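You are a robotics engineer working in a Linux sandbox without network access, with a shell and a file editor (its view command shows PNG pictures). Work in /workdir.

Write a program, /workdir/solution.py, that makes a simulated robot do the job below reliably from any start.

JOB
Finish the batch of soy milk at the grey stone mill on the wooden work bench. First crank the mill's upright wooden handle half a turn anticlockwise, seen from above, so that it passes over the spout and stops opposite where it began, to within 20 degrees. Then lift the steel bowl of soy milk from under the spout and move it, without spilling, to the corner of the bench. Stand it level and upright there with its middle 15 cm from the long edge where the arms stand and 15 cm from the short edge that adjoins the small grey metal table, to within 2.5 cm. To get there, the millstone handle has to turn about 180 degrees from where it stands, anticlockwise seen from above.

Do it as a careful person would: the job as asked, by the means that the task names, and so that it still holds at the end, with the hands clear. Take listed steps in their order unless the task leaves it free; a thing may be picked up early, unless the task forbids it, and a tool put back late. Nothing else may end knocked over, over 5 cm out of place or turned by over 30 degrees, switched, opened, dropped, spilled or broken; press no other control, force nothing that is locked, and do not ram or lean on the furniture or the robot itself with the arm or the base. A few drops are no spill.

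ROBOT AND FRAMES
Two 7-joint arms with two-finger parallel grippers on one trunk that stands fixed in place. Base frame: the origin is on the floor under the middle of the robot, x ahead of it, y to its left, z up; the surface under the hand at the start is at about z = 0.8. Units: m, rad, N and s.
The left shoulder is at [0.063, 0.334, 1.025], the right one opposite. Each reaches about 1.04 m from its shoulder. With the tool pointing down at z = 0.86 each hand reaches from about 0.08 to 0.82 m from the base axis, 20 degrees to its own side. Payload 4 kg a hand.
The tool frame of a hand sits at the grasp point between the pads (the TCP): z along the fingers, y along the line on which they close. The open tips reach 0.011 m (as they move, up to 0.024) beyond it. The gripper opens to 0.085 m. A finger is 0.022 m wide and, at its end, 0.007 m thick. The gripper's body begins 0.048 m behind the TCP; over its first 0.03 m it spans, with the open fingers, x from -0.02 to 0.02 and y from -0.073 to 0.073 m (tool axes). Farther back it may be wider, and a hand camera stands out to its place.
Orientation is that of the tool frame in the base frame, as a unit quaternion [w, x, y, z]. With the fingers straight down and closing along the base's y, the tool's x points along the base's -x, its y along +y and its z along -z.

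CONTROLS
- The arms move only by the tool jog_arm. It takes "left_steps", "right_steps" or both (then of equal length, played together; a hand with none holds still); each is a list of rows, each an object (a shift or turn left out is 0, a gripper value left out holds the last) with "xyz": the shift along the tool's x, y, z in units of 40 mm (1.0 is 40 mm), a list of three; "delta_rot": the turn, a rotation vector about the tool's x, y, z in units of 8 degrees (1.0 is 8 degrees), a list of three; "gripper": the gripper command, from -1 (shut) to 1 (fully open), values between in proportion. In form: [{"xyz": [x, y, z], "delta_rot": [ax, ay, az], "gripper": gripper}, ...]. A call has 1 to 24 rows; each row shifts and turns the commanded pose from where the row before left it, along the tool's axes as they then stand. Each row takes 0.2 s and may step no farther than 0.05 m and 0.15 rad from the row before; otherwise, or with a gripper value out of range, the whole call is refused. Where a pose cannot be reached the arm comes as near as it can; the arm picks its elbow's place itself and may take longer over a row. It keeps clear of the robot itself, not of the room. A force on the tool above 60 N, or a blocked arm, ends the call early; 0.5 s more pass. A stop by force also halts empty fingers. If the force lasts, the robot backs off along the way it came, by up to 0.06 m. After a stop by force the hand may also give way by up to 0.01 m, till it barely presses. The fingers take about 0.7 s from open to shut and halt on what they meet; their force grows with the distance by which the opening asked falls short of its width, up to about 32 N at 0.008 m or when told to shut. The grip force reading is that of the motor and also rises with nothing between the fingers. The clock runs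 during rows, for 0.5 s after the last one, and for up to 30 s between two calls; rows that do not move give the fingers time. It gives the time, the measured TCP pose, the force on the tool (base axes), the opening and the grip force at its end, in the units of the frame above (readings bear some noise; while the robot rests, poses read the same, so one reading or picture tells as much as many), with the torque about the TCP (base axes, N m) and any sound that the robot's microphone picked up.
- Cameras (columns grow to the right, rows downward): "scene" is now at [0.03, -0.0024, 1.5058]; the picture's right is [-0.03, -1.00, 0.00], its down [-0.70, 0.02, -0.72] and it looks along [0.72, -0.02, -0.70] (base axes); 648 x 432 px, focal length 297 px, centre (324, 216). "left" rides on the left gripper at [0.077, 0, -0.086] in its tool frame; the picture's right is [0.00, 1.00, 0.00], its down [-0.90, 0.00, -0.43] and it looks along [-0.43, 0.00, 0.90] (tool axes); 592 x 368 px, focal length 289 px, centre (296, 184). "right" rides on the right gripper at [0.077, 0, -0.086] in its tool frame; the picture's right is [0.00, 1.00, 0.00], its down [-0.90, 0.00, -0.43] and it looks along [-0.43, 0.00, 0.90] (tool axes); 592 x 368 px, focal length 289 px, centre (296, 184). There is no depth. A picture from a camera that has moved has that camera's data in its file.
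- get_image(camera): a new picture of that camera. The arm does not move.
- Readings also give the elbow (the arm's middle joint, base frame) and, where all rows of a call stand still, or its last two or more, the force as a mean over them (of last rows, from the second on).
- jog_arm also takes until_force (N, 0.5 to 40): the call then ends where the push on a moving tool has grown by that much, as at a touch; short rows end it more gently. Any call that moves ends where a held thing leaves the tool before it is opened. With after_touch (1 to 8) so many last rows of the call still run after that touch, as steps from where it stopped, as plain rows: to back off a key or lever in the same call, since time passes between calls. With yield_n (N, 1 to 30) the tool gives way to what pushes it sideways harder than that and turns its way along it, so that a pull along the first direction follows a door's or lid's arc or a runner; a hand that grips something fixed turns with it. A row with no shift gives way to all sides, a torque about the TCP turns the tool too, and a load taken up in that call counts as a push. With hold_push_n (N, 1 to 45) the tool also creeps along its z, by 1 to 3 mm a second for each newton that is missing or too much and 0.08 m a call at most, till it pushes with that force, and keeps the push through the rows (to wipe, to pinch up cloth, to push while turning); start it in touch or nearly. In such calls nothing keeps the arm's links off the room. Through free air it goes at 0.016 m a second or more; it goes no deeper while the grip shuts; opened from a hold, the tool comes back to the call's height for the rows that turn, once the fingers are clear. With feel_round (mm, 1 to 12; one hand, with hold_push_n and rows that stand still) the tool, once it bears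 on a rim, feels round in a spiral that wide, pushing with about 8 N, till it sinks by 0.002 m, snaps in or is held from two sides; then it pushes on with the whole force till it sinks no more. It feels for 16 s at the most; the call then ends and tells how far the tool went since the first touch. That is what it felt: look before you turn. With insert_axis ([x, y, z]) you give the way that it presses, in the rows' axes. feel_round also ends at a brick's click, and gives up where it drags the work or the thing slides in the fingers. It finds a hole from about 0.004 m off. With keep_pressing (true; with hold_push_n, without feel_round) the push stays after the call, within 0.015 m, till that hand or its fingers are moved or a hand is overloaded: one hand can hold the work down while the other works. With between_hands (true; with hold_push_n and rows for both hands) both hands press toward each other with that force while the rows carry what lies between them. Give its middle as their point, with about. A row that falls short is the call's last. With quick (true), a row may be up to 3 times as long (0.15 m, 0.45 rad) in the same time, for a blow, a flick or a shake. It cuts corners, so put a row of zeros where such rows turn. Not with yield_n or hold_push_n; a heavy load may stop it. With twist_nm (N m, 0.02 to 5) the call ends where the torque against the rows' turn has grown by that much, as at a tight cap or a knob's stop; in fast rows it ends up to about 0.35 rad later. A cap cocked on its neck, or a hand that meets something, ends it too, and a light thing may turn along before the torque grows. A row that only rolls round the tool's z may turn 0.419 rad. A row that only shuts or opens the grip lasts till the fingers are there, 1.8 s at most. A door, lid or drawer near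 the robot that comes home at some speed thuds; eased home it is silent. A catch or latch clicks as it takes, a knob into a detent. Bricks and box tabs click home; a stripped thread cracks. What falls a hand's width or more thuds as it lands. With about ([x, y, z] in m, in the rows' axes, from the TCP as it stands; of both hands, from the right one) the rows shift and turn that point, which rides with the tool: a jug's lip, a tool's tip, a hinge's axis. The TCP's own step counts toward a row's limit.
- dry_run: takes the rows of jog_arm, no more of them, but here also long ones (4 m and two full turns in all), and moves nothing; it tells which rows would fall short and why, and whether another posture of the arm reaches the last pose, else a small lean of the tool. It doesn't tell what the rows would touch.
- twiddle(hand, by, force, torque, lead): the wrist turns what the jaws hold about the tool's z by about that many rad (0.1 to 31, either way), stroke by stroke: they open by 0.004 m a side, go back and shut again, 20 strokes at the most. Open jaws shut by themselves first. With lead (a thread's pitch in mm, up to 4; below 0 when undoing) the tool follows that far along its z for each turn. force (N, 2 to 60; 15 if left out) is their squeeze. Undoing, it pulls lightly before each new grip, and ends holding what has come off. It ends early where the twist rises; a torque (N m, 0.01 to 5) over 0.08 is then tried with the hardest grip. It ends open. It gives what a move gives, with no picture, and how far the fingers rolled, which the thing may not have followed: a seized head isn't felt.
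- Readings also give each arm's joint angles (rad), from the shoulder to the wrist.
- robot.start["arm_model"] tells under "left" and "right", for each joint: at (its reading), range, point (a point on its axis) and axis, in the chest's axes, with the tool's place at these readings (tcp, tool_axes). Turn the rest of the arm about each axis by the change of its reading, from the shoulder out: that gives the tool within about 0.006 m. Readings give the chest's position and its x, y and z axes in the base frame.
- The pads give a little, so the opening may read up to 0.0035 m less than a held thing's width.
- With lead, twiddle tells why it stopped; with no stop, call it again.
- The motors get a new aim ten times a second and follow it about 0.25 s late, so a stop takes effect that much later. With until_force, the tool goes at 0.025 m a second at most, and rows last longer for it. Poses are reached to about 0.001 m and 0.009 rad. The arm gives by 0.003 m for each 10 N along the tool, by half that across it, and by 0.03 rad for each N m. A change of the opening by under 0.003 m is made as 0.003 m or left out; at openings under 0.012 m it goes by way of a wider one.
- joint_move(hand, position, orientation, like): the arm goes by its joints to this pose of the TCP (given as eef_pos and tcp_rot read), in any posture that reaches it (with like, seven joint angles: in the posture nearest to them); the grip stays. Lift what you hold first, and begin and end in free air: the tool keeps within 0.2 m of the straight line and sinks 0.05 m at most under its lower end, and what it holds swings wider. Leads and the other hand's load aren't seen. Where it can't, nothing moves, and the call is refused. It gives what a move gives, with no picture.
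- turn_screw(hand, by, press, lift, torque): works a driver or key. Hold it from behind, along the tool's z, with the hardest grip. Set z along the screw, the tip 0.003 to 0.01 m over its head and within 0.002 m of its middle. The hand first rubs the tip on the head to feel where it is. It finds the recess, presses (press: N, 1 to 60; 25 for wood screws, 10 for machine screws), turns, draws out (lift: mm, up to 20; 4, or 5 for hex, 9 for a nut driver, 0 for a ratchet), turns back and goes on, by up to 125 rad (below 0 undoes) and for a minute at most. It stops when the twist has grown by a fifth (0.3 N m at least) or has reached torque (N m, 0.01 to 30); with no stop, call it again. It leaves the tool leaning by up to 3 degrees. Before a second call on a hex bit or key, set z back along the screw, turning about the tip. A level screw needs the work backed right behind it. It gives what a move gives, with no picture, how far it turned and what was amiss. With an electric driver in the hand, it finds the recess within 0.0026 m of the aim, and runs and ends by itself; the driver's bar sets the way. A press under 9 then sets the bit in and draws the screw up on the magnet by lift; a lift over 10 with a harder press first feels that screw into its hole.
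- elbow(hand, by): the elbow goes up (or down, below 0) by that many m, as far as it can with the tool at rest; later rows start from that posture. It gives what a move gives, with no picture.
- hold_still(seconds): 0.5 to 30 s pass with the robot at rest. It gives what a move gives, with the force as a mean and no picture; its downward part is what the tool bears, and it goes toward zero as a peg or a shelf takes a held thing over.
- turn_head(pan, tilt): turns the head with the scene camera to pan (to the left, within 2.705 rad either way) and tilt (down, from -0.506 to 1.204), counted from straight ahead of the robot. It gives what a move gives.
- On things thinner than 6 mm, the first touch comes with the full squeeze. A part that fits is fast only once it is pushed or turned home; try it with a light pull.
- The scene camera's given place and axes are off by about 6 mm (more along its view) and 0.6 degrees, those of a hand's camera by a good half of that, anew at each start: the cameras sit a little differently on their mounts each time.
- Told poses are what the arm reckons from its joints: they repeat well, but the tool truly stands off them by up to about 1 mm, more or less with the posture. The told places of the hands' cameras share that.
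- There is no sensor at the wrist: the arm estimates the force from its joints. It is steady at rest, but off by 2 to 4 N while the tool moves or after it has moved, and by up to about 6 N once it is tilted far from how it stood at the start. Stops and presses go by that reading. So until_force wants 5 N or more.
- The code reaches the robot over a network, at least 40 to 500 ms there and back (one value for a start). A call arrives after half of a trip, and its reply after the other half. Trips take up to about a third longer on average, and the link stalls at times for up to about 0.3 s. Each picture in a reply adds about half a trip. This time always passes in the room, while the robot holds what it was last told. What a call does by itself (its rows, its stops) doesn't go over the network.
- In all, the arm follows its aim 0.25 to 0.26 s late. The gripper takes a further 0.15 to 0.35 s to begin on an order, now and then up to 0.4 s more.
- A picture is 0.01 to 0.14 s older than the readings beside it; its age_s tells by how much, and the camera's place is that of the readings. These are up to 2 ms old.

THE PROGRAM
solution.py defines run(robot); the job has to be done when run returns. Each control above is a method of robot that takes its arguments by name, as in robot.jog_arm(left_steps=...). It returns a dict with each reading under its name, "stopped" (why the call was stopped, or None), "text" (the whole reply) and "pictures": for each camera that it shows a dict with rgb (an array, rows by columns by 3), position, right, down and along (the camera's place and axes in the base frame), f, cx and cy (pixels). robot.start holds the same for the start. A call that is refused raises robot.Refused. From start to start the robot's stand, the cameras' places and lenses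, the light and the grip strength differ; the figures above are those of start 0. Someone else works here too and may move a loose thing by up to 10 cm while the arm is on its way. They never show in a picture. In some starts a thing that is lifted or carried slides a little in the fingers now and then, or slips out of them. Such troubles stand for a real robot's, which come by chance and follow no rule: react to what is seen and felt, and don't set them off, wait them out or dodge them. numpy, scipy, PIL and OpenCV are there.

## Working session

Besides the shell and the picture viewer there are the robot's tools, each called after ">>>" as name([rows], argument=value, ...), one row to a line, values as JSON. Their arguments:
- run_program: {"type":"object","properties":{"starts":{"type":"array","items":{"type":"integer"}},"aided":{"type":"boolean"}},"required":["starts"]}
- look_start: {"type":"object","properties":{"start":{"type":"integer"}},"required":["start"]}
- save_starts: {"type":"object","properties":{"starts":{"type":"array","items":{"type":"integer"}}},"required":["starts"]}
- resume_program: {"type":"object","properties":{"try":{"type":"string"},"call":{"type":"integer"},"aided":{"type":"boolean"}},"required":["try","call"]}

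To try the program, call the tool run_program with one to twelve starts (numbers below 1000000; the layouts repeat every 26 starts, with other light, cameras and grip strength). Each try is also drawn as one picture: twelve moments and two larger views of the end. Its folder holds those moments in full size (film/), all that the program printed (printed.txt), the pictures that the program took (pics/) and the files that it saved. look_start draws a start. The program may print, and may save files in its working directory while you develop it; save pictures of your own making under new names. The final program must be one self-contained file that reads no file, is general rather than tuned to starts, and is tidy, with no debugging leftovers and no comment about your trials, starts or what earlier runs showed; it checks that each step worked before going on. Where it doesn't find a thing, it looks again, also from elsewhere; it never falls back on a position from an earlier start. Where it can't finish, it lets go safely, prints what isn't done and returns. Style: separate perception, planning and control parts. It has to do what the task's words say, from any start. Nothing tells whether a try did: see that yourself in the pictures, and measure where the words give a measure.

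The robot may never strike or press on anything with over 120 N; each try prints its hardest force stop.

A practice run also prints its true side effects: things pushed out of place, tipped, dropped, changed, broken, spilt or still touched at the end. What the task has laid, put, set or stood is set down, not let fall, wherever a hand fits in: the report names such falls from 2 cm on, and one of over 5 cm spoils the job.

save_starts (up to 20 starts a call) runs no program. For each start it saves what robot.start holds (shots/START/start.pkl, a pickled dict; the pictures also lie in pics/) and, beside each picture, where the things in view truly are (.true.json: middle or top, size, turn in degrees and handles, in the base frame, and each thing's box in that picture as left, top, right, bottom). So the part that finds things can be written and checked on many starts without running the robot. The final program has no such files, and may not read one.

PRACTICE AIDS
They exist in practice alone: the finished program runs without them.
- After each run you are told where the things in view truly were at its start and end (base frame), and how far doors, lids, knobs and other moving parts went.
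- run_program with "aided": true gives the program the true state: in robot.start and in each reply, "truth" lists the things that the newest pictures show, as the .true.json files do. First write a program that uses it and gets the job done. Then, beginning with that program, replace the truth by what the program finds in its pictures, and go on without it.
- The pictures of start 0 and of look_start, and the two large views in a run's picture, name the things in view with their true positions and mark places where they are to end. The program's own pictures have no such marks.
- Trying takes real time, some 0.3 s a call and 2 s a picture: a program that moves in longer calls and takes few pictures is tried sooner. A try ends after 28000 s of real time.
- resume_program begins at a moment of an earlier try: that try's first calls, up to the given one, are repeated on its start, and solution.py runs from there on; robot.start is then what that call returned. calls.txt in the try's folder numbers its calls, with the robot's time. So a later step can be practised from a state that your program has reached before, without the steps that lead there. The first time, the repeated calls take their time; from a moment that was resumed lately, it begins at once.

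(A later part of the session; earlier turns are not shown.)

```bash
cd /workdir && ls dev runs && wc -l dev/p*.py && cat dev/p0_head.py dev/p1_perception.py
```

```text
dev:
build.sh
calib.py
calib2.py
common.py
data.py
devwrap.py
ex1.py
ex2.py
ex3.py
ex4.py
ex5.py
kin.py
mont.py
p0_head.py
p1_perception.py
p2_plan.py
p3_control.py
p4_job.py
per.py
test0.py
test1.py
test2.py
test3.py
vis.py

runs:
003_start0
004_start0
005_start0
006_start0
007_start1
007_start2
007_start3
008_start10
008_start11
008_start12
008_start13
008_start4
008_start5
008_start6
008_start7
008_start8
008_start9
009_start12
009_start14
   92 dev/p0_head.py
  284 dev/p1_perception.py
   98 dev/p2_plan.py
   70 dev/p3_control.py
  217 dev/p4_job.py
  761 dev/per.py
 1522 total
"""Crank the stone mill half a turn, then stand the bowl of soy milk on the bench corner.

Parts: geometry helpers, perception (known shapes fitted to the edges in the pictures),
planning (hand poses), control (arm motion) and the job itself.
"""
from collections import namedtuple

import cv2
import numpy as np
from scipy.ndimage import map_coordinates
from scipy.optimize import least_squares
from scipy.spatial.transform import Rotation

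# What the job asks for.
CRANK_TURN = np.pi
EDGE_DISTANCE = 0.15
BENCH_Z = 0.80

# Shapes of the things (m). Heights on the mill count from the hopper's rim.
HOPPER_HEIGHT = 0.383           # hopper rim over the bench top
MILL_CIRCLES = (                # radius, height, half of the arc that faces a viewer
    (0.0769, 0.0, np.pi),       # hopper rim
    (0.1122, -0.1019, 2.3),     # top of the runner stone
    (0.1135, -0.1795, 1.1),     # joint between the stones
    (0.1497, -0.1942, 1.7),     # basin rim, inside
    (0.1620, -0.2036, 1.3),     # basin rim, outside
)
CRANK_RADIUS = 0.152
HANDLE_RADIUS = 0.0125
HANDLE_TOP = -0.012
HANDLE_FOOT = -0.12
BOWL_RADIUS = 0.0968
BOWL_HEIGHT = 0.079
BOWL_WALL_LEAN = np.radians(20.5)
MILK_RADIUS = 0.0515
MILK_DEPTH = 0.0704             # milk surface under the rim
BOARD_THICKNESS = 0.016         # the mill's base board

UP = np.array([0.0, 0.0, 1.0])


class Unfinished(Exception):
    """A step of the job could not be completed."""


# ---------------------------------------------------------------- geometry

Pose = namedtuple("Pose", "position axes")
Bowl = namedtuple("Bowl", "centre normal")      # middle and normal of the rim
Corner = namedtuple("Corner", "point yaw")      # yaw: direction of the short edge


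def unit(vector):
    vector = np.asarray(vector, float)
    return vector / np.linalg.norm(vector, axis=-1, keepdims=True)


def heading(angle):
    """Level unit vector(s) at the given angle(s) from the base's x axis."""
    angle = np.asarray(angle, float)
    return np.stack([np.cos(angle), np.sin(angle), np.zeros_like(angle)], axis=-1)


def bearing(vector):
    return float(np.arctan2(vector[1], vector[0]))


def wrap(angle):
    return (angle + np.pi) % (2 * np.pi) - np.pi


def axes_from(z, x):
    """Right-handed axes (columns) with the given z, and x as near the given one as can be."""
    z = unit(z)
    x = unit(x - z * np.dot(x, z))
    return np.column_stack([x, np.cross(z, x), z])


def circle(centre, radius, angles, normal=UP):
    """Points and tangents of a circle."""
    axes = axes_from(normal, heading(0.0))
    return centre + radius * heading(angles) @ axes.T, heading(angles + np.pi / 2) @ axes.T


def join(curves):
    return np.concatenate([c[0] for c in curves]), np.concatenate([c[1] for c in curves])


def grid(xs, ys, zs):
    return np.stack(np.meshgrid(xs, ys, zs, indexing="ij"), axis=-1).reshape(-1, 3)


# -------------------------------------------------------------- perception

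class View:
    """A picture with its camera; opening is the gap between the fingers that show in it."""

    def __init__(self, picture, opening=None):
        self.position = np.asarray(picture["position"], float)
        self.axes = np.array([picture[k] for k in ("right", "down", "along")], float)
        self.focal = float(picture["f"])
        self.centre = np.array([picture["cx"], picture["cy"]], float)
        self.opening = opening
        self.rgb = cv2.GaussianBlur(np.asarray(picture["rgb"], np.float32), (0, 0), 0.8)
        self.size = np.array(self.rgb.shape[1::-1])
        red, _, blue = np.moveaxis(self.rgb, -1, 0)
        self.warmth = (red - blue) / (red + blue + 20.0)
        self.fine = self._edge_tensor(self.rgb)
        xx, yy, xy = self._edge_tensor(cv2.GaussianBlur(self.rgb, (0, 0), 1.0))
        self.direction = np.stack([xx - yy, 2 * xy]) / (xx + yy + 16.0)

    @staticmethod
    def _edge_tensor(rgb):
        gx = cv2.Sobel(rgb, cv2.CV_32F, 1, 0, scale=1 / 8)
        gy = cv2.Sobel(rgb, cv2.CV_32F, 0, 1, scale=1 / 8)
        return (gx * gx).mean(-1), (gy * gy).mean(-1), (gx * gy).mean(-1)

    def project(self, points):
        local = (points - self.position) @ self.axes.T
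        return self.centre + self.focal * local[..., :2] / np.maximum(local[..., 2:], 1e-3)

    def outline(self, points, tangents):
        """Pixels of a curve in space, and its normals in the picture."""
        pixels = self.project(points)
        along = self.project(points + 1e-4 * tangents) - pixels
        return pixels, unit(np.stack([-along[..., 1], along[..., 0] + 1e-12], axis=-1))

    def shows(self, pixels):
        """Which pixels lie in the picture and are not covered by the fingers."""
        seen = np.all((pixels > 3) & (pixels < self.size - 3), axis=-1)
        if self.opening is not None:
            offset = (pixels - self.centre) / self.focal
            below_tips = offset[..., 1] - 0.10
            outside_pad = np.abs(offset[..., 0]) - (3.9 * self.opening - 0.02)
            seen &= (below_tips < 0) | (outside_pad < 0) | (outside_pad > 0.15 + 1.7 * below_tips)
        return seen

    def nearest(self, image, pixels):
        index = np.clip(pixels, 0, self.size - 1).astype(int)
        return image[index[..., 1], index[..., 0]]

    @staticmethod
    def sample(image, pixels):
        return map_coordinates(image, [pixels[..., 1] - 0.5, pixels[..., 0] - 0.5],
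                               order=1, mode="nearest")

    def agreement(self, points, tangents):
        """How well edges run along a curve, from -1 to 1; hidden stretches count little."""
        pixels, normals = self.outline(points, tangents)
        nx, ny = normals[..., 0], normals[..., 1]
        score = (self.nearest(self.direction[0], pixels) * (nx * nx - ny * ny)
                 + self.nearest(self.direction[1], pixels) * 2 * nx * ny)
        seen = self.shows(pixels)
        return (score * seen).sum(-1) / np.maximum(seen.sum(-1), 0.7 * seen.shape[-1])

    def snap(self, points, tangents, reach):
        """For each curve point the edge pixel within reach across it, its normal, and if found."""
        pixels, normals = self.outline(points, tangents)
        offsets = np.arange(-reach - 0.5, reach + 0.6, 0.25)
        line = pixels[:, None] + offsets[:, None] * normals[:, None]
        xx, yy, xy = (self.sample(image, line) for image in self.fine)
        nx, ny = normals[:, :1], normals[:, 1:]
        across = xx * nx * nx + yy * ny * ny + 2 * xy * nx * ny
        strength = np.sqrt(np.maximum(2 * across - xx - yy, 0))
        peak = np.zeros(strength.shape, bool)
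        peak[:, 1:-1] = (strength[:, 1:-1] >= strength[:, :-2]) & (strength[:, 1:-1] > strength[:, 2:])
        merit = peak * (strength > 2.5) * np.sqrt(strength) * np.exp(-0.5 * (offsets / reach) ** 2)
        best = merit.argmax(1)
        rows = np.arange(len(best))
        return line[rows, best], normals, (merit[rows, best] > 0) & self.shows(pixels)


def fit_outline(views, outline, guess, slack, reaches=(5, 4, 3, 2)):
    """Adjust the parameters of outline(parameters, view) until it lies on the views' edges.

    slack tells how far each parameter may be expected to differ from the guess.
    """
    guess = np.asarray(guess, float)
    parameters = guess
    for reach in reaches:
        matches = [view.snap(*outline(parameters, view), reach) for view in views]

        def misfit(trial, matches=matches):
            parts = [((view.project(outline(trial, view)[0]) - edge) * normals).sum(-1)[found]
                     for view, (edge, normals, found) in zip(views, matches)]
            return np.concatenate(parts + [(trial - guess) / slack])

        parameters = least_squares(misfit, parameters, x_scale=slack, loss="cauchy",
                                   f_scale=0.35 * reach).x
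    return parameters


def mean_agreement(views, outline, parameters):
    return float(np.mean([view.agreement(*outline(parameters, view)) for view in views]))


def best_places(view, places, curve, count, apart):
    """The places, well apart, to which a curve can be shifted so that it best meets edges."""
    points, tangents = curve
    scores = np.concatenate([view.agreement(batch[:, None] + points, tangents)
                             for batch in np.array_split(places, len(places) // 2000 + 1)])
    best = []
    for _ in range(count):
        best.append(places[scores.argmax()])
        scores[np.linalg.norm(places - best[-1], axis=1) < apart] = -np.inf
    return best


def mill_outline(top, view, spacing=0.07):
    """Circles of the mill whose hopper rim has its middle at top."""
    facing = bearing(view.position - top)
    return join([circle(top + height * UP, radius, facing + np.arange(-arc, arc, spacing))
                 for radius, height, arc in MILL_CIRCLES])


def looks_like_mill(view, top):
    """Whether a wooden hopper stands on a grey stone there."""
    front = bearing(view.position - top) + np.linspace(-0.8, 0.8, 15)
    hopper, stone = (
        np.median(view.nearest(view.warmth, view.project(circle(top + height * UP, radius, front)[0])))
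        for radius, height in ((0.066, -0.03), (0.09, -0.103)))
    return hopper - stone > 0.15 and abs(stone) < 0.25


def fit_mill(views, guess):
    """Middle of the hopper's rim, which lies on the mill's axis, or None."""
    top = fit_outline(views, mill_outline, guess, np.full(3, 0.02))
    if mean_agreement(views, mill_outline, top) > 0.35 and looks_like_mill(views[-1], top):
        return top
    return None


def find_mill(view):
    """Search the bench ahead for the mill."""
    places = grid(np.arange(0.70, 1.10, 0.006), np.arange(-0.75, 0.35, 0.006),
                  BENCH_Z + HOPPER_HEIGHT + np.array([-0.006, 0.0, 0.006]))
    places = places[view.shows(view.project(places))]
    if len(places) == 0:
        return None
    middle = places.mean(0)
    points, tangents = mill_outline(middle, view, spacing=0.2)
    for place in best_places(view, places, (points - middle, tangents), 5, 0.03):
        top = fit_mill([view], place)
        if top is not None:
            return top
    return None


def handle_outline(tip, view):
    """Both sides and the far half of the top of the upright handle that ends at tip."""
    away = bearing(tip - view.position)
    shaft = tip + np.linspace(-0.008, HANDLE_FOOT - HANDLE_TOP, 20)[:, None] * UP
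    sides = [(shaft + HANDLE_RADIUS * heading(away + side * np.pi / 2), np.tile(UP, (len(shaft), 1)))
             for side in (-1, 1)]
    return join(sides + [circle(tip, HANDLE_RADIUS, away + np.linspace(-1.0, 1.0, 9))])


def looks_like_handle(view, tip):
    """Whether an upright of light wood shows there."""
    pixels = view.project(tip + np.linspace(-0.005, -0.07, 15)[:, None] * UP)
    red, green, _ = np.median(view.nearest(view.rgb, pixels), axis=0)
    return np.median(view.nearest(view.warmth, pixels)) > 0.15 and green > 0.4 * red


def find_handle(views, top):
    """Middle of the top end of the handle, searched all round the mill, or None."""
    tips = top + HANDLE_TOP * UP + CRANK_RADIUS * heading(np.radians(np.arange(0, 360, 1.0)))
    scores = np.array([[view.agreement(*handle_outline(tip, view)) * looks_like_handle(view, tip)
                        for view in views] for tip in tips]).mean(1)
    guess = tips[scores.argmax()]
    tip = fit_outline(views, handle_outline, guess, np.array([0.004, 0.004, 0.002]), (4, 3, 2))
    on_crank = abs(np.linalg.norm((tip - top)[:2]) - CRANK_RADIUS) < 0.012
    if on_crank and mean_agreement(views, handle_outline, tip) > 0.5:
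        return tip
    return None


def bowl_from(parameters):
    return Bowl(parameters[:3], unit([parameters[3], parameters[4], 1.0]))


def bowl_outline(parameters, _view=None, spacing=0.07):
    """Rim and milk line of a bowl: middle of the rim, then the x and y slopes of its axis."""
    bowl = bowl_from(parameters)
    return join([
        circle(bowl.centre, BOWL_RADIUS, np.arange(0, 2 * np.pi, spacing), bowl.normal),
        circle(bowl.centre - MILK_DEPTH * bowl.normal, MILK_RADIUS, np.arange(0, 2 * np.pi, 2 * spacing)),
    ])


def looks_like_bowl(view, bowl):
    """Whether the inside of that rim is colourless steel with something white in it."""
    rings = [circle(bowl.centre, share * BOWL_RADIUS, np.arange(0, 2 * np.pi, 0.15), bowl.normal)[0]
             for share in np.arange(0.1, 0.95, 0.1)]
    pixels = view.project(np.concatenate(rings))
    pixels = pixels[view.shows(pixels)]
    if len(pixels) < 100:
        return False
    colourless = np.mean(np.abs(view.nearest(view.warmth, pixels)) < 0.2)
    return colourless > 0.8 and np.percentile(view.nearest(view.rgb, pixels).min(-1), 92) > 130


def fit_bowl(view, guess, reaches):
    """The bowl near a guess of it, and how well it meets the edges."""
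    start = np.r_[guess.centre, guess.normal[:2] / guess.normal[2]]
    parameters = fit_outline([view], bowl_outline, start, np.array([0.02, 0.02, 0.01, 0.03, 0.03]), reaches)
    bowl = bowl_from(parameters)
    return bowl, view.agreement(*bowl_outline(parameters)) * looks_like_bowl(view, bowl)


def find_bowl(view, near=None, within=0.14):
    """Search for the standing bowl near a point, or anywhere on the bench within reach."""
    step = float(np.clip(2.5 * (view.position[2] - BENCH_Z - BOWL_HEIGHT) / view.focal, 0.002, 0.005))
    low, high = ((0.25, -0.75), (0.90, 0.25)) if near is None else (near[:2] - within, near[:2] + within)
    places = grid(np.arange(low[0], high[0], step), np.arange(low[1], high[1], step),
                  BENCH_Z + BOWL_HEIGHT + BOARD_THICKNESS * np.array([0.0, 0.5, 1.0]))
    pixels = view.project(places)
    places = places[view.shows(pixels) & (np.abs(view.nearest(view.warmth, pixels)) < 0.25)]
    if len(places) == 0:
        return None
    bowl, score = max((fit_bowl(view, Bowl(place, UP), (7, 5, 4, 3, 2)) for place in
                       best_places(view, places, bowl_outline(np.zeros(5), spacing=0.2), 4, 0.012)),
                      key=lambda fit: fit[1])
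    return bowl if score > 0.42 else None


def track_bowl(view, expected, slide_way):
    """The bowl between the fingers, which may have slid from where it is expected, or None."""
    bowl, score = max((fit_bowl(view, Bowl(expected.centre + slid * slide_way, expected.normal),
                                (16, 10, 6, 4, 3)) for slid in (0.0, 0.01, 0.02)),
                      key=lambda fit: fit[1])
    return bowl if score > 0.22 else None


def corner_outline(parameters, _view=None):
    """The bench's near edge and its short left edge, from the corner at (x, y, yaw)."""
    corner = np.array([parameters[0], parameters[1], BENCH_Z])
    run = np.linspace(0.015, 0.28, 30)[:, None]
    return join([(corner + run * way, np.tile(way, (len(run), 1)))
                 for way in heading(parameters[2] + np.array([-np.pi / 2, 0.0]))])


def corner_contrast(view, corners, yaw):
    """How much lighter the bench is than what lies just beyond the weaker of its two edges."""
    points, _ = corner_outline([0.0, 0.0, yaw])
    inward = np.repeat(heading(yaw + np.array([0.0, -np.pi / 2])), len(points) // 2, axis=0)
    edge = corners[:, None] + (points * [1, 1, 0])[::3]
    inside, outside = (view.project(edge + side * 0.008 * inward[::3]) for side in (1, -1))
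    red = view.rgb[..., 0] + 20.0
    step = np.clip(np.log(view.nearest(red, inside) / view.nearest(red, outside)), -0.5, 0.5)
    step *= view.shows(inside) & view.shows(outside)
    return step.reshape(len(corners), 2, -1).mean(-1).min(-1)


def looks_like_corner(view, corner):
    """Whether wood lies inside the short edge and the grey table beyond it."""
    along = corner.point + np.linspace(0.05, 0.28, 20)[:, None] * heading(corner.yaw)
    left = heading(corner.yaw + np.pi / 2)
    wood, table = (np.median(view.nearest(view.warmth, view.project(along + offset * left)))
                   for offset in (-0.015, 0.07))
    return wood - table > 0.04 and abs(table) < 0.15


def find_corner(view):
    """The bench corner next to the grey table, or None."""
    places = grid(np.arange(0.10, 0.45, 0.006), np.arange(-0.50, 0.40, 0.006), [BENCH_Z])
    yaws = np.radians(np.arange(-15, 15.1, 1.5))
    scores = np.array([corner_contrast(view, places, yaw) for yaw in yaws])
    turn, place = np.unravel_index(scores.argmax(), scores.shape)
    x, y, yaw = fit_outline([view], corner_outline, np.r_[places[place, :2], yaws[turn]],
                            np.array([0.02, 0.02, 0.05]), (7, 5, 3, 2))
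    corner = Corner(np.array([x, y, BENCH_Z]), yaw)
    sharp = view.agreement(*corner_outline([x, y, yaw])) > 0.6
    return corner if scores.max() > 0.2 and sharp and looks_like_corner(view, corner) else None
```

```bash
cd /workdir && cat dev/p2_plan.py dev/p3_control.py dev/p4_job.py dev/devwrap.py dev/build.sh
```

```text
# ---------------------------------------------------------------- planning

OPEN = 0.085
HANDLE_OPENING = 0.064
HANDLE_GRIP_DROP = 0.033        # grip this far under the handle's top
RIM_OPENING = 0.046
RIM_GRIP_DEPTH = 0.022          # TCP this far down the wall
RIM_SIDE = np.radians(252)      # side of the bowl that the right hand reaches all the way
LIFT = 0.025                    # low: the spout is just above, and milk splashes if it falls

# Joint angles to stay near: wrist bent up for the level hand, bent down for the hanging one.
LEVEL_POSTURE = [0.2, -0.2, 0.0, 2.1, -0.4, -0.5, 0.4]
HANGING_POSTURE = [-0.3, 0.1, -0.5, 1.4, 0.0, 1.7, 2.6]


def level_pose(position, yaw_degrees, pitch_degrees=2.0):
    """Hand about level, with its camera on top."""
    yaw, pitch = np.radians([yaw_degrees, pitch_degrees])
    return Pose(np.asarray(position, float),
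                axes_from(np.cos(pitch) * heading(yaw) - np.sin(pitch) * UP, UP))


def hanging_pose(position):
    """Hand straight down, with its camera on the robot's side."""
    return Pose(np.asarray(position, float), axes_from(-UP, heading(np.pi)))


def shifted(pose, shift):
    return Pose(pose.position + shift, pose.axes)


def backed_off(pose, distance):
    return shifted(pose, -distance * pose.axes[:, 2])


def mill_search_poses():
    return [level_pose([0.56, -0.28, 1.24], 0), level_pose([0.54, -0.12, 1.28], 0, 8),
            level_pose([0.54, -0.45, 1.28], 0, 8)]


def mill_view_poses(top, attempt=0):
    """Two views of the mill from either side; each further attempt stands a bit higher."""
    rise = 0.025 * attempt
    return [level_pose(top + [-0.27, -0.10, 0.045 + rise], 10, 2 + 4 * attempt),
            level_pose(top + [-0.26, 0.13, 0.025 + rise], -8, 2 + 4 * attempt)]


def bench_view_poses(x, y):
    """Views down on the bench round a point, the first from just in front of it."""
    return [hanging_pose([x + dx, y + dy, z]) for dx, dy, z in
            ((0.0, 0.0, 1.22), (0.0, 0.08, 1.18), (0.10, -0.08, 1.22), (0.0, -0.16, 1.26))]


def crank_pose(hub, angle):
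    """The grip on the handle at that angle round the hub; the hand leans along a little."""
    return level_pose(hub + CRANK_RADIUS * heading(angle),
                      np.interp(angle, [np.pi / 2, 3 * np.pi / 2], [-5, 28]), 4)


def rim_pose(bowl, side):
    """The pinch on the bowl's wall, on the side with that bearing from its middle."""
    outward, along, normal = axes_from(bowl.normal, heading(side)).T
    down_wall = -np.sin(BOWL_WALL_LEAN) * outward - np.cos(BOWL_WALL_LEAN) * normal
    rim = bowl.centre + (BOWL_RADIUS - 0.003) * outward
    return Pose(rim + RIM_GRIP_DEPTH * down_wall, axes_from(down_wall, -along))


def goal_of(corner):
    """Where the middle of the rim is to end."""
    inward = heading(corner.yaw) + heading(corner.yaw - np.pi / 2)
    return corner.point + EDGE_DISTANCE * inward + BOWL_HEIGHT * UP


def carry_stops(start, goal):
    """Places of the rim's middle at which to check the hold, from over start to over goal."""
    legs = max(1, int(np.ceil(np.linalg.norm((goal - start)[:2]) / 0.075)))
    shares = np.arange(legs + 1) / legs
    stops = start + shares[:, None] * (goal - start)
    stops[:, 2] = np.interp(shares, [0.5, 1.0], [start[2], goal[2]]) + LIFT
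    return stops


def tilt_of(bowl):
    return float(np.arccos(np.clip(bowl.normal[2], -1, 1)))


def between(start, end, step, turn=0.12, eased=False):
    """Poses on the straight way from start to end, at most step (m) and turn (rad) apart."""
    twist = Rotation.from_matrix(start.axes.T @ end.axes).as_rotvec()
    size = max(np.linalg.norm(end.position - start.position) / step, np.linalg.norm(twist) / turn)
    count = max(1, int(np.ceil(size * (np.pi / 2 if eased else 1))))
    shares = np.arange(1, count + 1) / count
    if eased:
        shares = (1 - np.cos(np.pi * shares)) / 2
    return [Pose(start.position + share * (end.position - start.position),
                 start.axes @ Rotation.from_rotvec(share * twist).as_matrix()) for share in shares]


# ----------------------------------------------------------------- control

class Hand:
    """One arm with its gripper and camera. aim is the pose that it was last told to take."""

    def __init__(self, robot, side):
        self.robot = robot
        self.side = side
        self.reading = robot.start
        self.aim = self.pose

    def _read(self, name):
        return self.reading[f"{self.side}_{name}"]

    @property
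    def pose(self):
        w, x, y, z = self._read("tcp_rot")
        return Pose(np.array(self._read("eef_pos"), float), Rotation.from_quat([x, y, z, w]).as_matrix())

    @property
    def width(self):
        return self._read("width")

    def look(self):
        return View(self.robot.get_image(camera=self.side)["pictures"][self.side], self.width)

    def _jog(self, rows, **options):
        self.reading = self.robot.jog_arm(**{f"{self.side}_steps": rows}, **options)
        return not self.reading["stopped"]

    def follow(self, poses, **options):
        """Go through the poses, one a row. False if the move was stopped on the way."""
        for first in range(0, len(poses), 24):
            rows = []
            for pose in poses[first:first + 24]:
                shift = self.aim.axes.T @ (pose.position - self.aim.position)
                twist = Rotation.from_matrix(self.aim.axes.T @ pose.axes).as_rotvec()
                rows.append({"xyz": (shift / 0.04).tolist(), "delta_rot": (np.degrees(twist) / 8).tolist()})
                self.aim = pose
            if not self._jog(rows, **options):
                self.aim = self.pose
                return False
        return True

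    def move(self, pose, step=0.035, eased=False, **options):
        """Go straight to a pose from a free stand. False if stopped or short of it."""
        self.aim = self.pose
        return (self.follow(between(self.aim, pose, step, eased=eased), **options)
                and np.linalg.norm(self.pose.position - pose.position) < 0.008)

    def swing(self, pose, posture):
        """Go to a pose by the joints, through free air. False if it is not reached."""
        x, y, z, w = Rotation.from_matrix(pose.axes).as_quat().tolist()
        try:
            self.reading = self.robot.joint_move(hand=self.side, position=pose.position.tolist(),
                                                 orientation=[w, x, y, z], like=posture)
        except self.robot.Refused:
            return self.move(pose)
        self.aim = self.pose
        return np.linalg.norm(self.aim.position - pose.position) < 0.008

    def open_to(self, width):
        self._jog([{"gripper": 2 * width / OPEN - 1}])
        if abs(self.width - width) > 0.004 and width > 0:
            self.wait(0.5)

    def wait(self, seconds):
        self.reading = self.robot.hold_still(seconds=seconds)


# --------------------------------------------------------------------- job

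class Job:
    """The steps of the job, each checked before the next begins."""

    def __init__(self, robot):
        self.robot = robot
        self.hand = Hand(robot, "right")
        self.holding = None
        self.to_do = ["crank the mill half a turn", "stand the bowl on the bench corner"]

    def do(self):
        self.park_left_hand()
        top = self.locate_mill()
        self.crank_mill(top)
        self.to_do.pop(0)
        self.move_bowl(top)
        self.to_do.pop(0)

    def go(self, pose, **options):
        if not self.hand.move(pose, **options):
            raise Unfinished(f"the hand did not get to {np.round(pose.position, 3)}")

    def let_go(self):
        """Put down or release whatever is held, and draw the hand back."""
        if self.holding == "bowl":
            self.lower_to_touch()
        if self.holding:
            self.hand.open_to(RIM_OPENING if self.holding == "bowl" else HANDLE_OPENING)
            self.holding = None
            self.hand.move(backed_off(self.hand.pose, 0.12), step=0.02, eased=True)

    def park_left_hand(self):
        left = Hand(self.robot, "left")
        if not left.move(hanging_pose([0.36, 0.36, max(left.pose.position[2], 1.24)])):
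            raise Unfinished("the left hand did not get out of the way")

    def head_view(self, point):
        pan = bearing(point)
        tilt = float(np.clip(np.arctan2(1.5 - point[2], np.linalg.norm(point[:2])), 0.0, 1.15))
        self.robot.turn_head(pan=pan, tilt=tilt)
        return View(self.robot.get_image(camera="scene")["pictures"]["scene"])

    # The mill

    def locate_mill(self):
        for pose in mill_search_poses():
            if self.hand.swing(pose, LEVEL_POSTURE):
                top = find_mill(self.hand.look())
                if top is not None:
                    return top
        raise Unfinished("the mill was not found")

    def locate_handle(self, top):
        """The mill's top and the handle's tip, from two sides."""
        for attempt in range(3):
            self.hand.open_to(OPEN)
            views = []
            for pose in mill_view_poses(top, attempt):
                self.go(pose)
                views.append(self.hand.look())
            better = fit_mill(views, top)
            if better is None:
                better = find_mill(views[0])
            if better is not None:
                top = better
                tip = find_handle(views, top)
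                if tip is not None:
                    return top, tip, views
        raise Unfinished("the mill's handle was not found")

    def crank_mill(self, top):
        target = None
        for attempt in range(5):
            top, tip, views = self.locate_handle(top)
            angle = bearing(tip - top) % (2 * np.pi)
            if target is None:
                target = angle + CRANK_TURN
            if abs(target - angle) < np.radians(10 if attempt < 4 else 17):
                print(f"handle turned by {np.degrees(CRANK_TURN + angle - target):.0f} degrees")
                return
            if attempt < 4:
                self.turn_handle(top, tip, target, views[-1])
        raise Unfinished("the handle did not get to the opposite side")

    def turn_handle(self, top, tip, target, earlier_view):
        """Grip the handle and lead it round to the target angle, or as far as it follows."""
        def hub_and_angle(tip):
            angle = bearing(tip - top) % (2 * np.pi)
            return tip - HANDLE_GRIP_DROP * UP - CRANK_RADIUS * heading(angle), angle

        self.hand.open_to(HANDLE_OPENING)
        ready = backed_off(crank_pose(*hub_and_angle(tip)), 0.10)
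        self.go(backed_off(ready, 0.06))
        self.go(ready)
        tip = find_handle([earlier_view, self.hand.look()], top)
        if tip is None:
            return
        hub, angle = hub_and_angle(tip)
        self.go(backed_off(crank_pose(hub, angle), 0.06), step=0.02)
        self.holding = "handle"
        if self.hand.move(crank_pose(hub, angle), step=0.012, until_force=10):
            self.hand.open_to(0.0)
            legs = int(np.ceil(abs(target - angle) / np.radians(46)))
            for leg in np.array_split(np.linspace(angle, target, 12 * legs + 1)[1:], legs):
                gripped = abs(self.hand.width - 2 * HANDLE_RADIUS) < 0.008
                if not (gripped and self.hand.follow([crank_pose(hub, a) for a in leg])):
                    break
        self.let_go()

    # The bowl

    def survey_bench(self, x, y):
        """The goal and the bowl, from above; each from the first view that shows it."""
        corner = bowl = None
        self.hand.open_to(OPEN)
        for pose in bench_view_poses(x, y):
            hanging = self.hand.pose.axes[2, 2] < -0.7
            if not (self.hand.move(pose) if hanging else self.hand.swing(pose, HANGING_POSTURE)):
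                continue
            view = self.hand.look()
            corner = corner or find_corner(view)
            bowl = bowl or find_bowl(view)
            if corner and bowl:
                return goal_of(corner), bowl
        raise Unfinished(f"the {'bowl' if corner else 'bench corner'} was not found")

    def move_bowl(self, top):
        goal, bowl = self.survey_bench(0.33, top[1])
        for attempt in range(8):
            if self.pinch_bowl(bowl):
                self.carry_bowl(goal)
            self.let_go()
            self.go(shifted(self.hand.pose, (1.10 - self.hand.pose.position[2]) * UP))
            goal, bowl = self.survey_bench(goal[0] - 0.07, goal[1] - 0.03)
            miss = np.linalg.norm((bowl.centre - goal)[:2])
            if miss < (0.012 if attempt < 5 else 0.02) and tilt_of(bowl) < np.radians(4):
                print(f"bowl stands level, {1000 * miss:.0f} mm from its place")
                return
        raise Unfinished("the bowl did not get to its place")

    def pinch_bowl(self, bowl):
        """Close in on the bowl, looking anew at each stop, and pinch its wall."""
        self.hand.open_to(RIM_OPENING)
        for distance in (0.13, 0.055):
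            for _ in range(3):
                self.go(backed_off(rim_pose(bowl, RIM_SIDE), distance), step=0.03)
                expected, bowl = bowl, find_bowl(self.hand.look(), near=bowl.centre)
                if bowl is None:
                    return False
                if tilt_of(bowl) < np.radians(3):
                    bowl = Bowl(bowl.centre, UP)
                if np.linalg.norm(bowl.centre - expected.centre) < 0.012:
                    break
            else:
                return False
        grip = rim_pose(bowl, RIM_SIDE)
        arrived = self.hand.move(grip, step=0.01, until_force=8)
        seen = track_bowl(self.hand.look(), bowl, grip.axes[:, 2]) if arrived else None
        if seen and np.linalg.norm(seen.centre - bowl.centre) < 0.012:
            self.hand.open_to(0.0)
            seen = track_bowl(self.hand.look(), seen, grip.axes[:, 2])
            if seen and self.grips_wall():
                self.holding = "bowl"
                self.bowl = seen
                return True
            self.hand.open_to(RIM_OPENING)
        self.hand.move(backed_off(self.hand.pose, 0.12), step=0.02)
        return False

    def grips_wall(self):
        return 0.0012 < self.hand.width < 0.009

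    def carry_bowl(self, goal):
        """Lift the bowl and take it to over the goal; stop early if the hold is failing."""
        pose = self.hand.pose
        first = held = pose.axes.T @ (self.bowl.centre - pose.position)
        axes = rim_pose(Bowl(goal, UP), RIM_SIDE).axes
        for index, stop in enumerate(carry_stops(self.bowl.centre, goal)):
            moved = self.hand.move(Pose(stop - axes @ held, axes), step=0.013 if index else 0.006, eased=True)
            if not self.grips_wall():
                print("the bowl slipped out of the fingers")
                self.hand.open_to(RIM_OPENING)
                self.holding = None
                self.hand.move(backed_off(self.hand.pose, 0.12), step=0.02)
                return
            pose = self.hand.pose
            bowl = track_bowl(self.hand.look(), Bowl(pose.position + pose.axes @ held, UP), pose.axes[:, 2])
            if not moved or bowl is None:
                return
            held = pose.axes.T @ (bowl.centre - pose.position)
            held[1] = first[1]
            if np.linalg.norm(held - first) > 0.024 or tilt_of(bowl) > np.radians(10):
                print("the bowl has slid in the fingers")
                return

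    def lower_to_touch(self):
        """Lower the held bowl until it bears; a stop counts once a second try gets no deeper."""
        floor = BENCH_Z + BOWL_HEIGHT - RIM_GRIP_DEPTH - 0.015
        for _ in range(4):
            start = self.hand.pose
            if self.hand.move(shifted(start, (floor - start.position[2]) * UP), step=0.004, until_force=5):
                return
            if start.position[2] - self.hand.pose.position[2] < 0.003:
                return


def run(robot):
    job = Job(robot)
    try:
        job.do()
    except (Unfinished, robot.Refused) as trouble:
        try:
            job.let_go()
        except robot.Refused as refusal:
            print(f"could not draw back: {refusal}")
        print(f"stopped: {trouble}; not done: {', '.join(job.to_do)}")


# ======== development wrapper (not part of the final program)
import pickle as _pk
_run = run
class _Spy:
    def __init__(s, r): s._r=r; s.start=r.start; s.Refused=r.Refused; s.log=[]; s.f=open('log.txt','w'); s.last=r.start
    def __getattr__(s, name):
        fn=getattr(s._r,name)
        def call(**kw):
            import sys
            who=[]; fr=sys._getframe(1)
            while fr and len(who)<6:
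                if fr.f_code.co_qualname.startswith('Job.'): who.append(fr.f_code.co_name)
                fr=fr.f_back
            who=[w for w in who if w not in ('go','do')][:1]
            rep=fn(**kw)
            T={t['name']:t for t in rep.get('truth',[])}; b=T.get('steel noodle bowl'); m=T.get('millstone handle')
            if 'right_eef_pos' in rep: s.last=rep
            r=s.last
            s.f.write(f"{len(s.log)+1} {name[:5]} {who} t={r['time']} p={r['right_eef_pos']} F={r['right_ft_force']} w={r['right_width']} q={r['right_joint angles']} bowl={b and (b['centre'],b['tilt'],b['yaw'])} h={m and m['now']} {'STOP '+rep['stopped'][:150] if rep.get('stopped') else ''} {[l for l in rep['text'].splitlines() if 'sound' in l or 'heard' in l or 'short' in l] or ''}\n"); s.f.flush()
            s.log.append(dict(name=name,who=who,kw=kw,truth=rep.get('truth',[]),text=rep['text'],pic=next(iter(rep['pictures'].values()),None),read={k:v for k,v in r.items() if k.startswith('right_')}))
            return rep
        return call
def run(robot):
    s=_Spy(robot)
    try: _run(s)
    finally: _pk.dump(s.log,open('log.pkl','wb'))
#!/bin/bash
cd /workdir/dev
cat p0_head.py p1_perception.py p2_plan.py p3_control.py p4_job.py > per.py
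cat per.py "$@" > ../solution.py
python3 -c "import per"
```

```bash
cd /workdir && ls runs/009_start12; cut -c1-260 runs/009_start14/log.txt | sed 's/q=\[[^]]*\]//' ; cat runs/009_start14/printed.txt
```

```text
calls.txt
film
film.png
log.pkl
log.txt
pics
printed.txt
solution.py
1 jog_a ['park_left_hand'] t=4.5 p=[0.3109, -0.2111, 1.2594] F=[0.9, -0.3, 0.0] w=0.0853  bowl=([0.68, -0.26, 0.856], 0, 90.0) h=180.0  
2 joint ['locate_mill'] t=12.9 p=[0.5601, -0.2805, 1.2394] F=[0.6, 2.6, -2.8] w=0.0853  bowl=([0.68, -0.26, 0.856], 0, 90.0) h=180.0  
3 get_i ['locate_mill'] t=12.9 p=[0.5601, -0.2805, 1.2394] F=[0.6, 2.6, -2.8] w=0.0853  bowl=([0.68, -0.26, 0.856], 0, 90.0) h=180.0  
4 jog_a ['locate_handle'] t=14.5 p=[0.56, -0.2803, 1.2397] F=[0.6, 2.5, -3.0] w=0.0853  bowl=([0.68, -0.26, 0.856], 0, 90.0) h=180.0  
5 jog_a ['locate_handle'] t=16.4 p=[0.6514, -0.359, 1.2227] F=[-0.7, 2.2, -3.9] w=0.0853  bowl=([0.68, -0.26, 0.856], 0, 90.0) h=180.0  
6 get_i ['locate_handle'] t=16.4 p=[0.6514, -0.359, 1.2227] F=[-0.7, 2.2, -3.9] w=0.0853  bowl=([0.68, -0.26, 0.856], 0, 90.0) h=180.0  
7 jog_a ['locate_handle'] t=19.0 p=[0.6625, -0.1291, 1.2043] F=[0.7, 1.3, -2.6] w=0.0853  bowl=([0.68, -0.26, 0.856], 0, 90.0) h=180.0  
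8 get_i ['locate_handle'] t=19.0 p=[0.6625, -0.1291, 1.2043] F=[0.7, 1.3, -2.6] w=0.0853  bowl=([0.68, -0.26, 0.856], 0, 90.0) h=180.0  
9 jog_a ['turn_handle'] t=20.6 p=[0.6619, -0.1291, 1.204] F=[-0.1, 2.9, -2.7] w=0.0643  bowl=([0.68, -0.26, 0.856], 0, 90.0) h=180.0  
10 jog_a ['turn_handle'] t=22.0 p=[0.7749, -0.0921, 1.1427] F=[-1.4, 1.8, -3.3] w=0.0643  bowl=([0.68, -0.26, 0.856], 0, 90.0) h=180.0  
11 jog_a ['turn_handle'] t=23.4 p=[0.8326, -0.0958, 1.1392] F=[-0.2, 2.6, -3.3] w=0.0643  bowl=([0.68, -0.26, 0.856], 0, 90.0) h=180.0  
12 get_i ['turn_handle'] t=23.4 p=[0.8326, -0.0958, 1.1392] F=[-0.2, 2.6, -3.3] w=0.0643  bowl=([0.68, -0.26, 0.856], 0, 90.0) h=180.0  
13 jog_a ['turn_handle'] t=24.8 p=[0.8678, -0.1011, 1.1376] F=[-1.7, 2.9, -3.2] w=0.0643  bowl=([0.68, -0.26, 0.856], 0, 90.0) h=180.0  
14 jog_a ['turn_handle'] t=27.8 p=[0.928, -0.1066, 1.1346] F=[-1.1, 1.7, -3.5] w=0.0643  bowl=([0.68, -0.26, 0.856], 0, 90.0) h=180.0  
15 jog_a ['turn_handle'] t=29.6 p=[0.9276, -0.1076, 1.1345] F=[-1.9, 0.1, -3.0] w=0.0245  bowl=([0.68, -0.26, 0.856], 0, 90.0) h=180.0  
16 jog_a ['turn_handle'] t=32.5 p=[0.8219, -0.1444, 1.1343] F=[6.2, 3.0, -1.9] w=0.0245  bowl=([0.68, -0.26, 0.856], 0, 90.0) h=220.7  
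17 jog_a ['turn_handle'] t=35.7 p=[0.7669, -0.2405, 1.1344] F=[-6.7, 9.2, -1.5] w=0.0248  bowl=([0.68, -0.26, 0.856], 0, 90.0) h=262.2  
18 jog_a ['turn_handle'] t=38.7 p=[0.8065, -0.3545, 1.1344] F=[-7.1, 4.3, -2.4] w=0.0245  bowl=([0.68, -0.26, 0.856], 0, 90.0) h=308.8  
19 jog_a ['turn_handle'] t=41.7 p=[0.9096, -0.4065, 1.1341] F=[-7.4, 2.7, -1.9] w=0.0248  bowl=([0.68, -0.26, 0.856], 0, 90.0) h=351.8  
20 jog_a ['let_go'] t=43.5 p=[0.9095, -0.4063, 1.1341] F=[-1.2, 1.3, -1.9] w=0.0643  bowl=([0.68, -0.26, 0.856], 0, 90.0) h=351.8  
21 jog_a ['let_go'] t=46.1 p=[0.8062, -0.465, 1.1423] F=[-0.1, 1.1, -3.1] w=0.0643  bowl=([0.68, -0.26, 0.856], 0, 90.0) h=351.8  
22 jog_a ['locate_handle'] t=47.5 p=[0.8063, -0.4648, 1.1423] F=[0.0, 1.3, -3.0] w=0.0853  bowl=([0.68, -0.26, 0.856], 0, 90.0) h=351.8  
23 jog_a ['locate_handle'] t=50.1 p=[0.6517, -0.3592, 1.2218] F=[-1.4, 1.6, -3.5] w=0.0853  bowl=([0.68, -0.26, 0.856], 0, 90.0) h=351.8  
24 get_i ['locate_handle'] t=50.1 p=[0.6517, -0.3592, 1.2218] F=[-1.4, 1.6, -3.5] w=0.0853  bowl=([0.68, -0.26, 0.856], 0, 90.0) h=351.8  
25 jog_a ['locate_handle'] t=53.5 p=[0.6601, -0.1282, 1.2018] F=[0.2, 2.2, -1.9] w=0.0853  bowl=([0.68, -0.26, 0.856], 0, 90.0) h=351.8  
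26 get_i ['locate_handle'] t=53.5 p=[0.6601, -0.1282, 1.2018] F=[0.2, 2.2, -1.9] w=0.0853  bowl=([0.68, -0.26, 0.856], 0, 90.0) h=351.8  
27 jog_a ['survey_bench'] t=55.5 p=[0.6603, -0.1282, 1.2031] F=[0.7, 1.8, -2.6] w=0.0853  bowl=([0.68, -0.26, 0.856], 0, 90.0) h=351.8  
28 joint ['survey_bench'] t=64.2 p=[0.3304, -0.2589, 1.2199] F=[0.0, 0.4, -0.5] w=0.0853  bowl=([0.68, -0.26, 0.856], 0, 90.0) h=351.8  
29 get_i ['survey_bench'] t=64.2 p=[0.3304, -0.2589, 1.2199] F=[0.0, 0.4, -0.5] w=0.0853  bowl=([0.68, -0.26, 0.856], 0, 90.0) h=351.8  
30 jog_a ['pinch_bowl'] t=67.2 p=[0.3304, -0.2591, 1.2198] F=[0.0, 0.4, -0.5] w=0.0462  bowl=([0.68, -0.26, 0.856], 0, 90.0) h=351.8  
31 jog_a ['pinch_bowl'] t=70.6 p=[0.6362, -0.3852, 0.9982] F=[-2.1, 0.2, -0.6] w=0.0462  bowl=([0.68, -0.26, 0.856], 0, 90.0) h=351.8  
32 get_i ['pinch_bowl'] t=70.6 p=[0.6362, -0.3852, 0.9982] F=[-2.1, 0.2, -0.6] w=0.0462  bowl=([0.68, -0.26, 0.856], 0, 90.0) h=351.8  
33 jog_a ['pinch_bowl'] t=72.5 p=[0.648, -0.3599, 0.9278] F=[-1.3, 0.1, -0.4] w=0.0462  bowl=([0.68, -0.26, 0.856], 0, 90.0) h=351.8  
34 get_i ['pinch_bowl'] t=72.5 p=[0.648, -0.3599, 0.9278] F=[-1.3, 0.1, -0.4] w=0.0462  bowl=([0.68, -0.26, 0.856], 0, 90.0) h=351.8  
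35 jog_a ['pinch_bowl'] t=75.9 p=[0.653, -0.3442, 0.8747] F=[0.0, -0.2, -0.4] w=0.0462  bowl=([0.68, -0.26, 0.856], 0, 90.0) h=351.8  
36 get_i ['pinch_bowl'] t=75.9 p=[0.653, -0.3442, 0.8747] F=[0.0, -0.2, -0.4] w=0.0462  bowl=([0.68, -0.26, 0.856], 0, 90.0) h=351.8  
37 jog_a ['pinch_bowl'] t=77.8 p=[0.6529, -0.3437, 0.8744] F=[0.2, 0.9, -0.6] w=0.0027  bowl=([0.679, -0.263, 0.856], 0, 90.0) h=351.8  
38 get_i ['pinch_bowl'] t=77.8 p=[0.6529, -0.3437, 0.8744] F=[0.2, 0.9, -0.6] w=0.0027  bowl=([0.679, -0.263, 0.856], 0, 90.0) h=351.8  
39 jog_a ['carry_bowl'] t=80.1 p=[0.6529, -0.3446, 0.8999] F=[-0.4, 0.0, -4.3] w=0.0027  bowl=([0.679, -0.264, 0.881], 1, 90.0) h=351.8  
40 get_i ['carry_bowl'] t=80.1 p=[0.6529, -0.3446, 0.8999] F=[-0.4, 0.0, -4.3] w=0.0027  bowl=([0.679, -0.264, 0.881], 1, 90.0) h=351.8  
41 jog_a ['carry_bowl'] t=82.8 p=[0.5837, -0.3272, 0.8971] F=[0.4, 0.1, -3.1] w=0.0027  bowl=([0.61, -0.246, 0.878], 0, 90.0) h=351.8  
42 get_i ['carry_bowl'] t=82.8 p=[0.5837, -0.3272, 0.8971] F=[0.4, 0.1, -3.1] w=0.0027  bowl=([0.61, -0.246, 0.877], 0, 90.0) h=351.8  
43 jog_a ['carry_bowl'] t=85.6 p=[0.5129, -0.3112, 0.8977] F=[-0.3, 0.2, -2.9] w=0.0027  bowl=([0.539, -0.23, 0.879], 0, 90.0) h=351.8  
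44 get_i ['carry_bowl'] t=85.6 p=[0.5129, -0.3112, 0.8977] F=[-0.3, 0.2, -2.9] w=0.0027  bowl=([0.539, -0.23, 0.879], 0, 90.0) h=351.8  
45 jog_a ['carry_bowl'] t=88.3 p=[0.4419, -0.2948, 0.8887] F=[-0.1, 0.8, -4.0] w=0.0027  bowl=([0.468, -0.214, 0.87], 0, 90.0) h=351.8  
46 get_i ['carry_bowl'] t=88.3 p=[0.4419, -0.2948, 0.8887] F=[-0.1, 0.8, -4.0] w=0.0027  bowl=([0.468, -0.214, 0.87], 0, 90.0) h=351.8  
47 jog_a ['carry_bowl'] t=91.1 p=[0.3738, -0.2804, 0.8802] F=[0.5, 0.6, -2.5] w=0.0027  bowl=([0.4, -0.2, 0.861], 0, 90.0) h=351.8  
48 get_i ['carry_bowl'] t=91.1 p=[0.3738, -0.2804, 0.8802] F=[0.5, 0.6, -2.5] w=0.0027  bowl=([0.4, -0.2, 0.861], 0, 90.0) h=351.8  
49 jog_a ['lower_to_touch'] t=93.5 p=[0.3743, -0.2801, 0.8587] F=[-0.9, -0.7, -2.5] w=0.0027  bowl=([0.401, -0.199, 0.84], 0, 90.0) h=351.8 STOP stopped in row 7 (right hand): the force on the tool changed b
50 jog_a ['lower_to_touch'] t=94.5 p=[0.374, -0.2802, 0.8588] F=[-0.6, 1.4, -3.2] w=0.0027  bowl=([0.4, -0.199, 0.84], 0, 90.0) h=351.8 STOP stopped in row 2 (right hand): the force on the tool changed by as m
51 jog_a ['let_go'] t=95.9 p=[0.3745, -0.2792, 0.8587] F=[-0.6, 0.1, -1.3] w=0.0459  bowl=([0.401, -0.199, 0.84], 0, 90.0) h=351.8  
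52 jog_a ['let_go'] t=98.5 p=[0.3602, -0.3197, 0.9709] F=[0.8, 0.3, -2.0] w=0.0459  bowl=([0.401, -0.199, 0.84], 0, 90.0) h=351.8  
53 jog_a ['move_bowl'] t=99.9 p=[0.3608, -0.32, 1.0995] F=[-0.5, 0.3, -1.1] w=0.0459  bowl=([0.401, -0.199, 0.84], 0, 90.0) h=351.8  
54 jog_a ['survey_bench'] t=101.7 p=[0.3608, -0.3196, 1.0993] F=[-0.7, 0.1, -1.2] w=0.0847  bowl=([0.401, -0.199, 0.84], 0, 90.0) h=351.8  
55 jog_a ['survey_bench'] t=103.3 p=[0.3302, -0.2306, 1.2203] F=[-0.3, -0.9, -1.1] w=0.0847  bowl=([0.401, -0.199, 0.84], 0, 90.0) h=351.8  
56 get_i ['survey_bench'] t=103.3 p=[0.3302, -0.2306, 1.2203] F=[-0.3, -0.9, -1.1] w=0.0847  bowl=([0.401, -0.199, 0.84], 0, 90.0) h=351.8  
handle turned by 176 degrees
bowl stands level, 1 mm from its place
```

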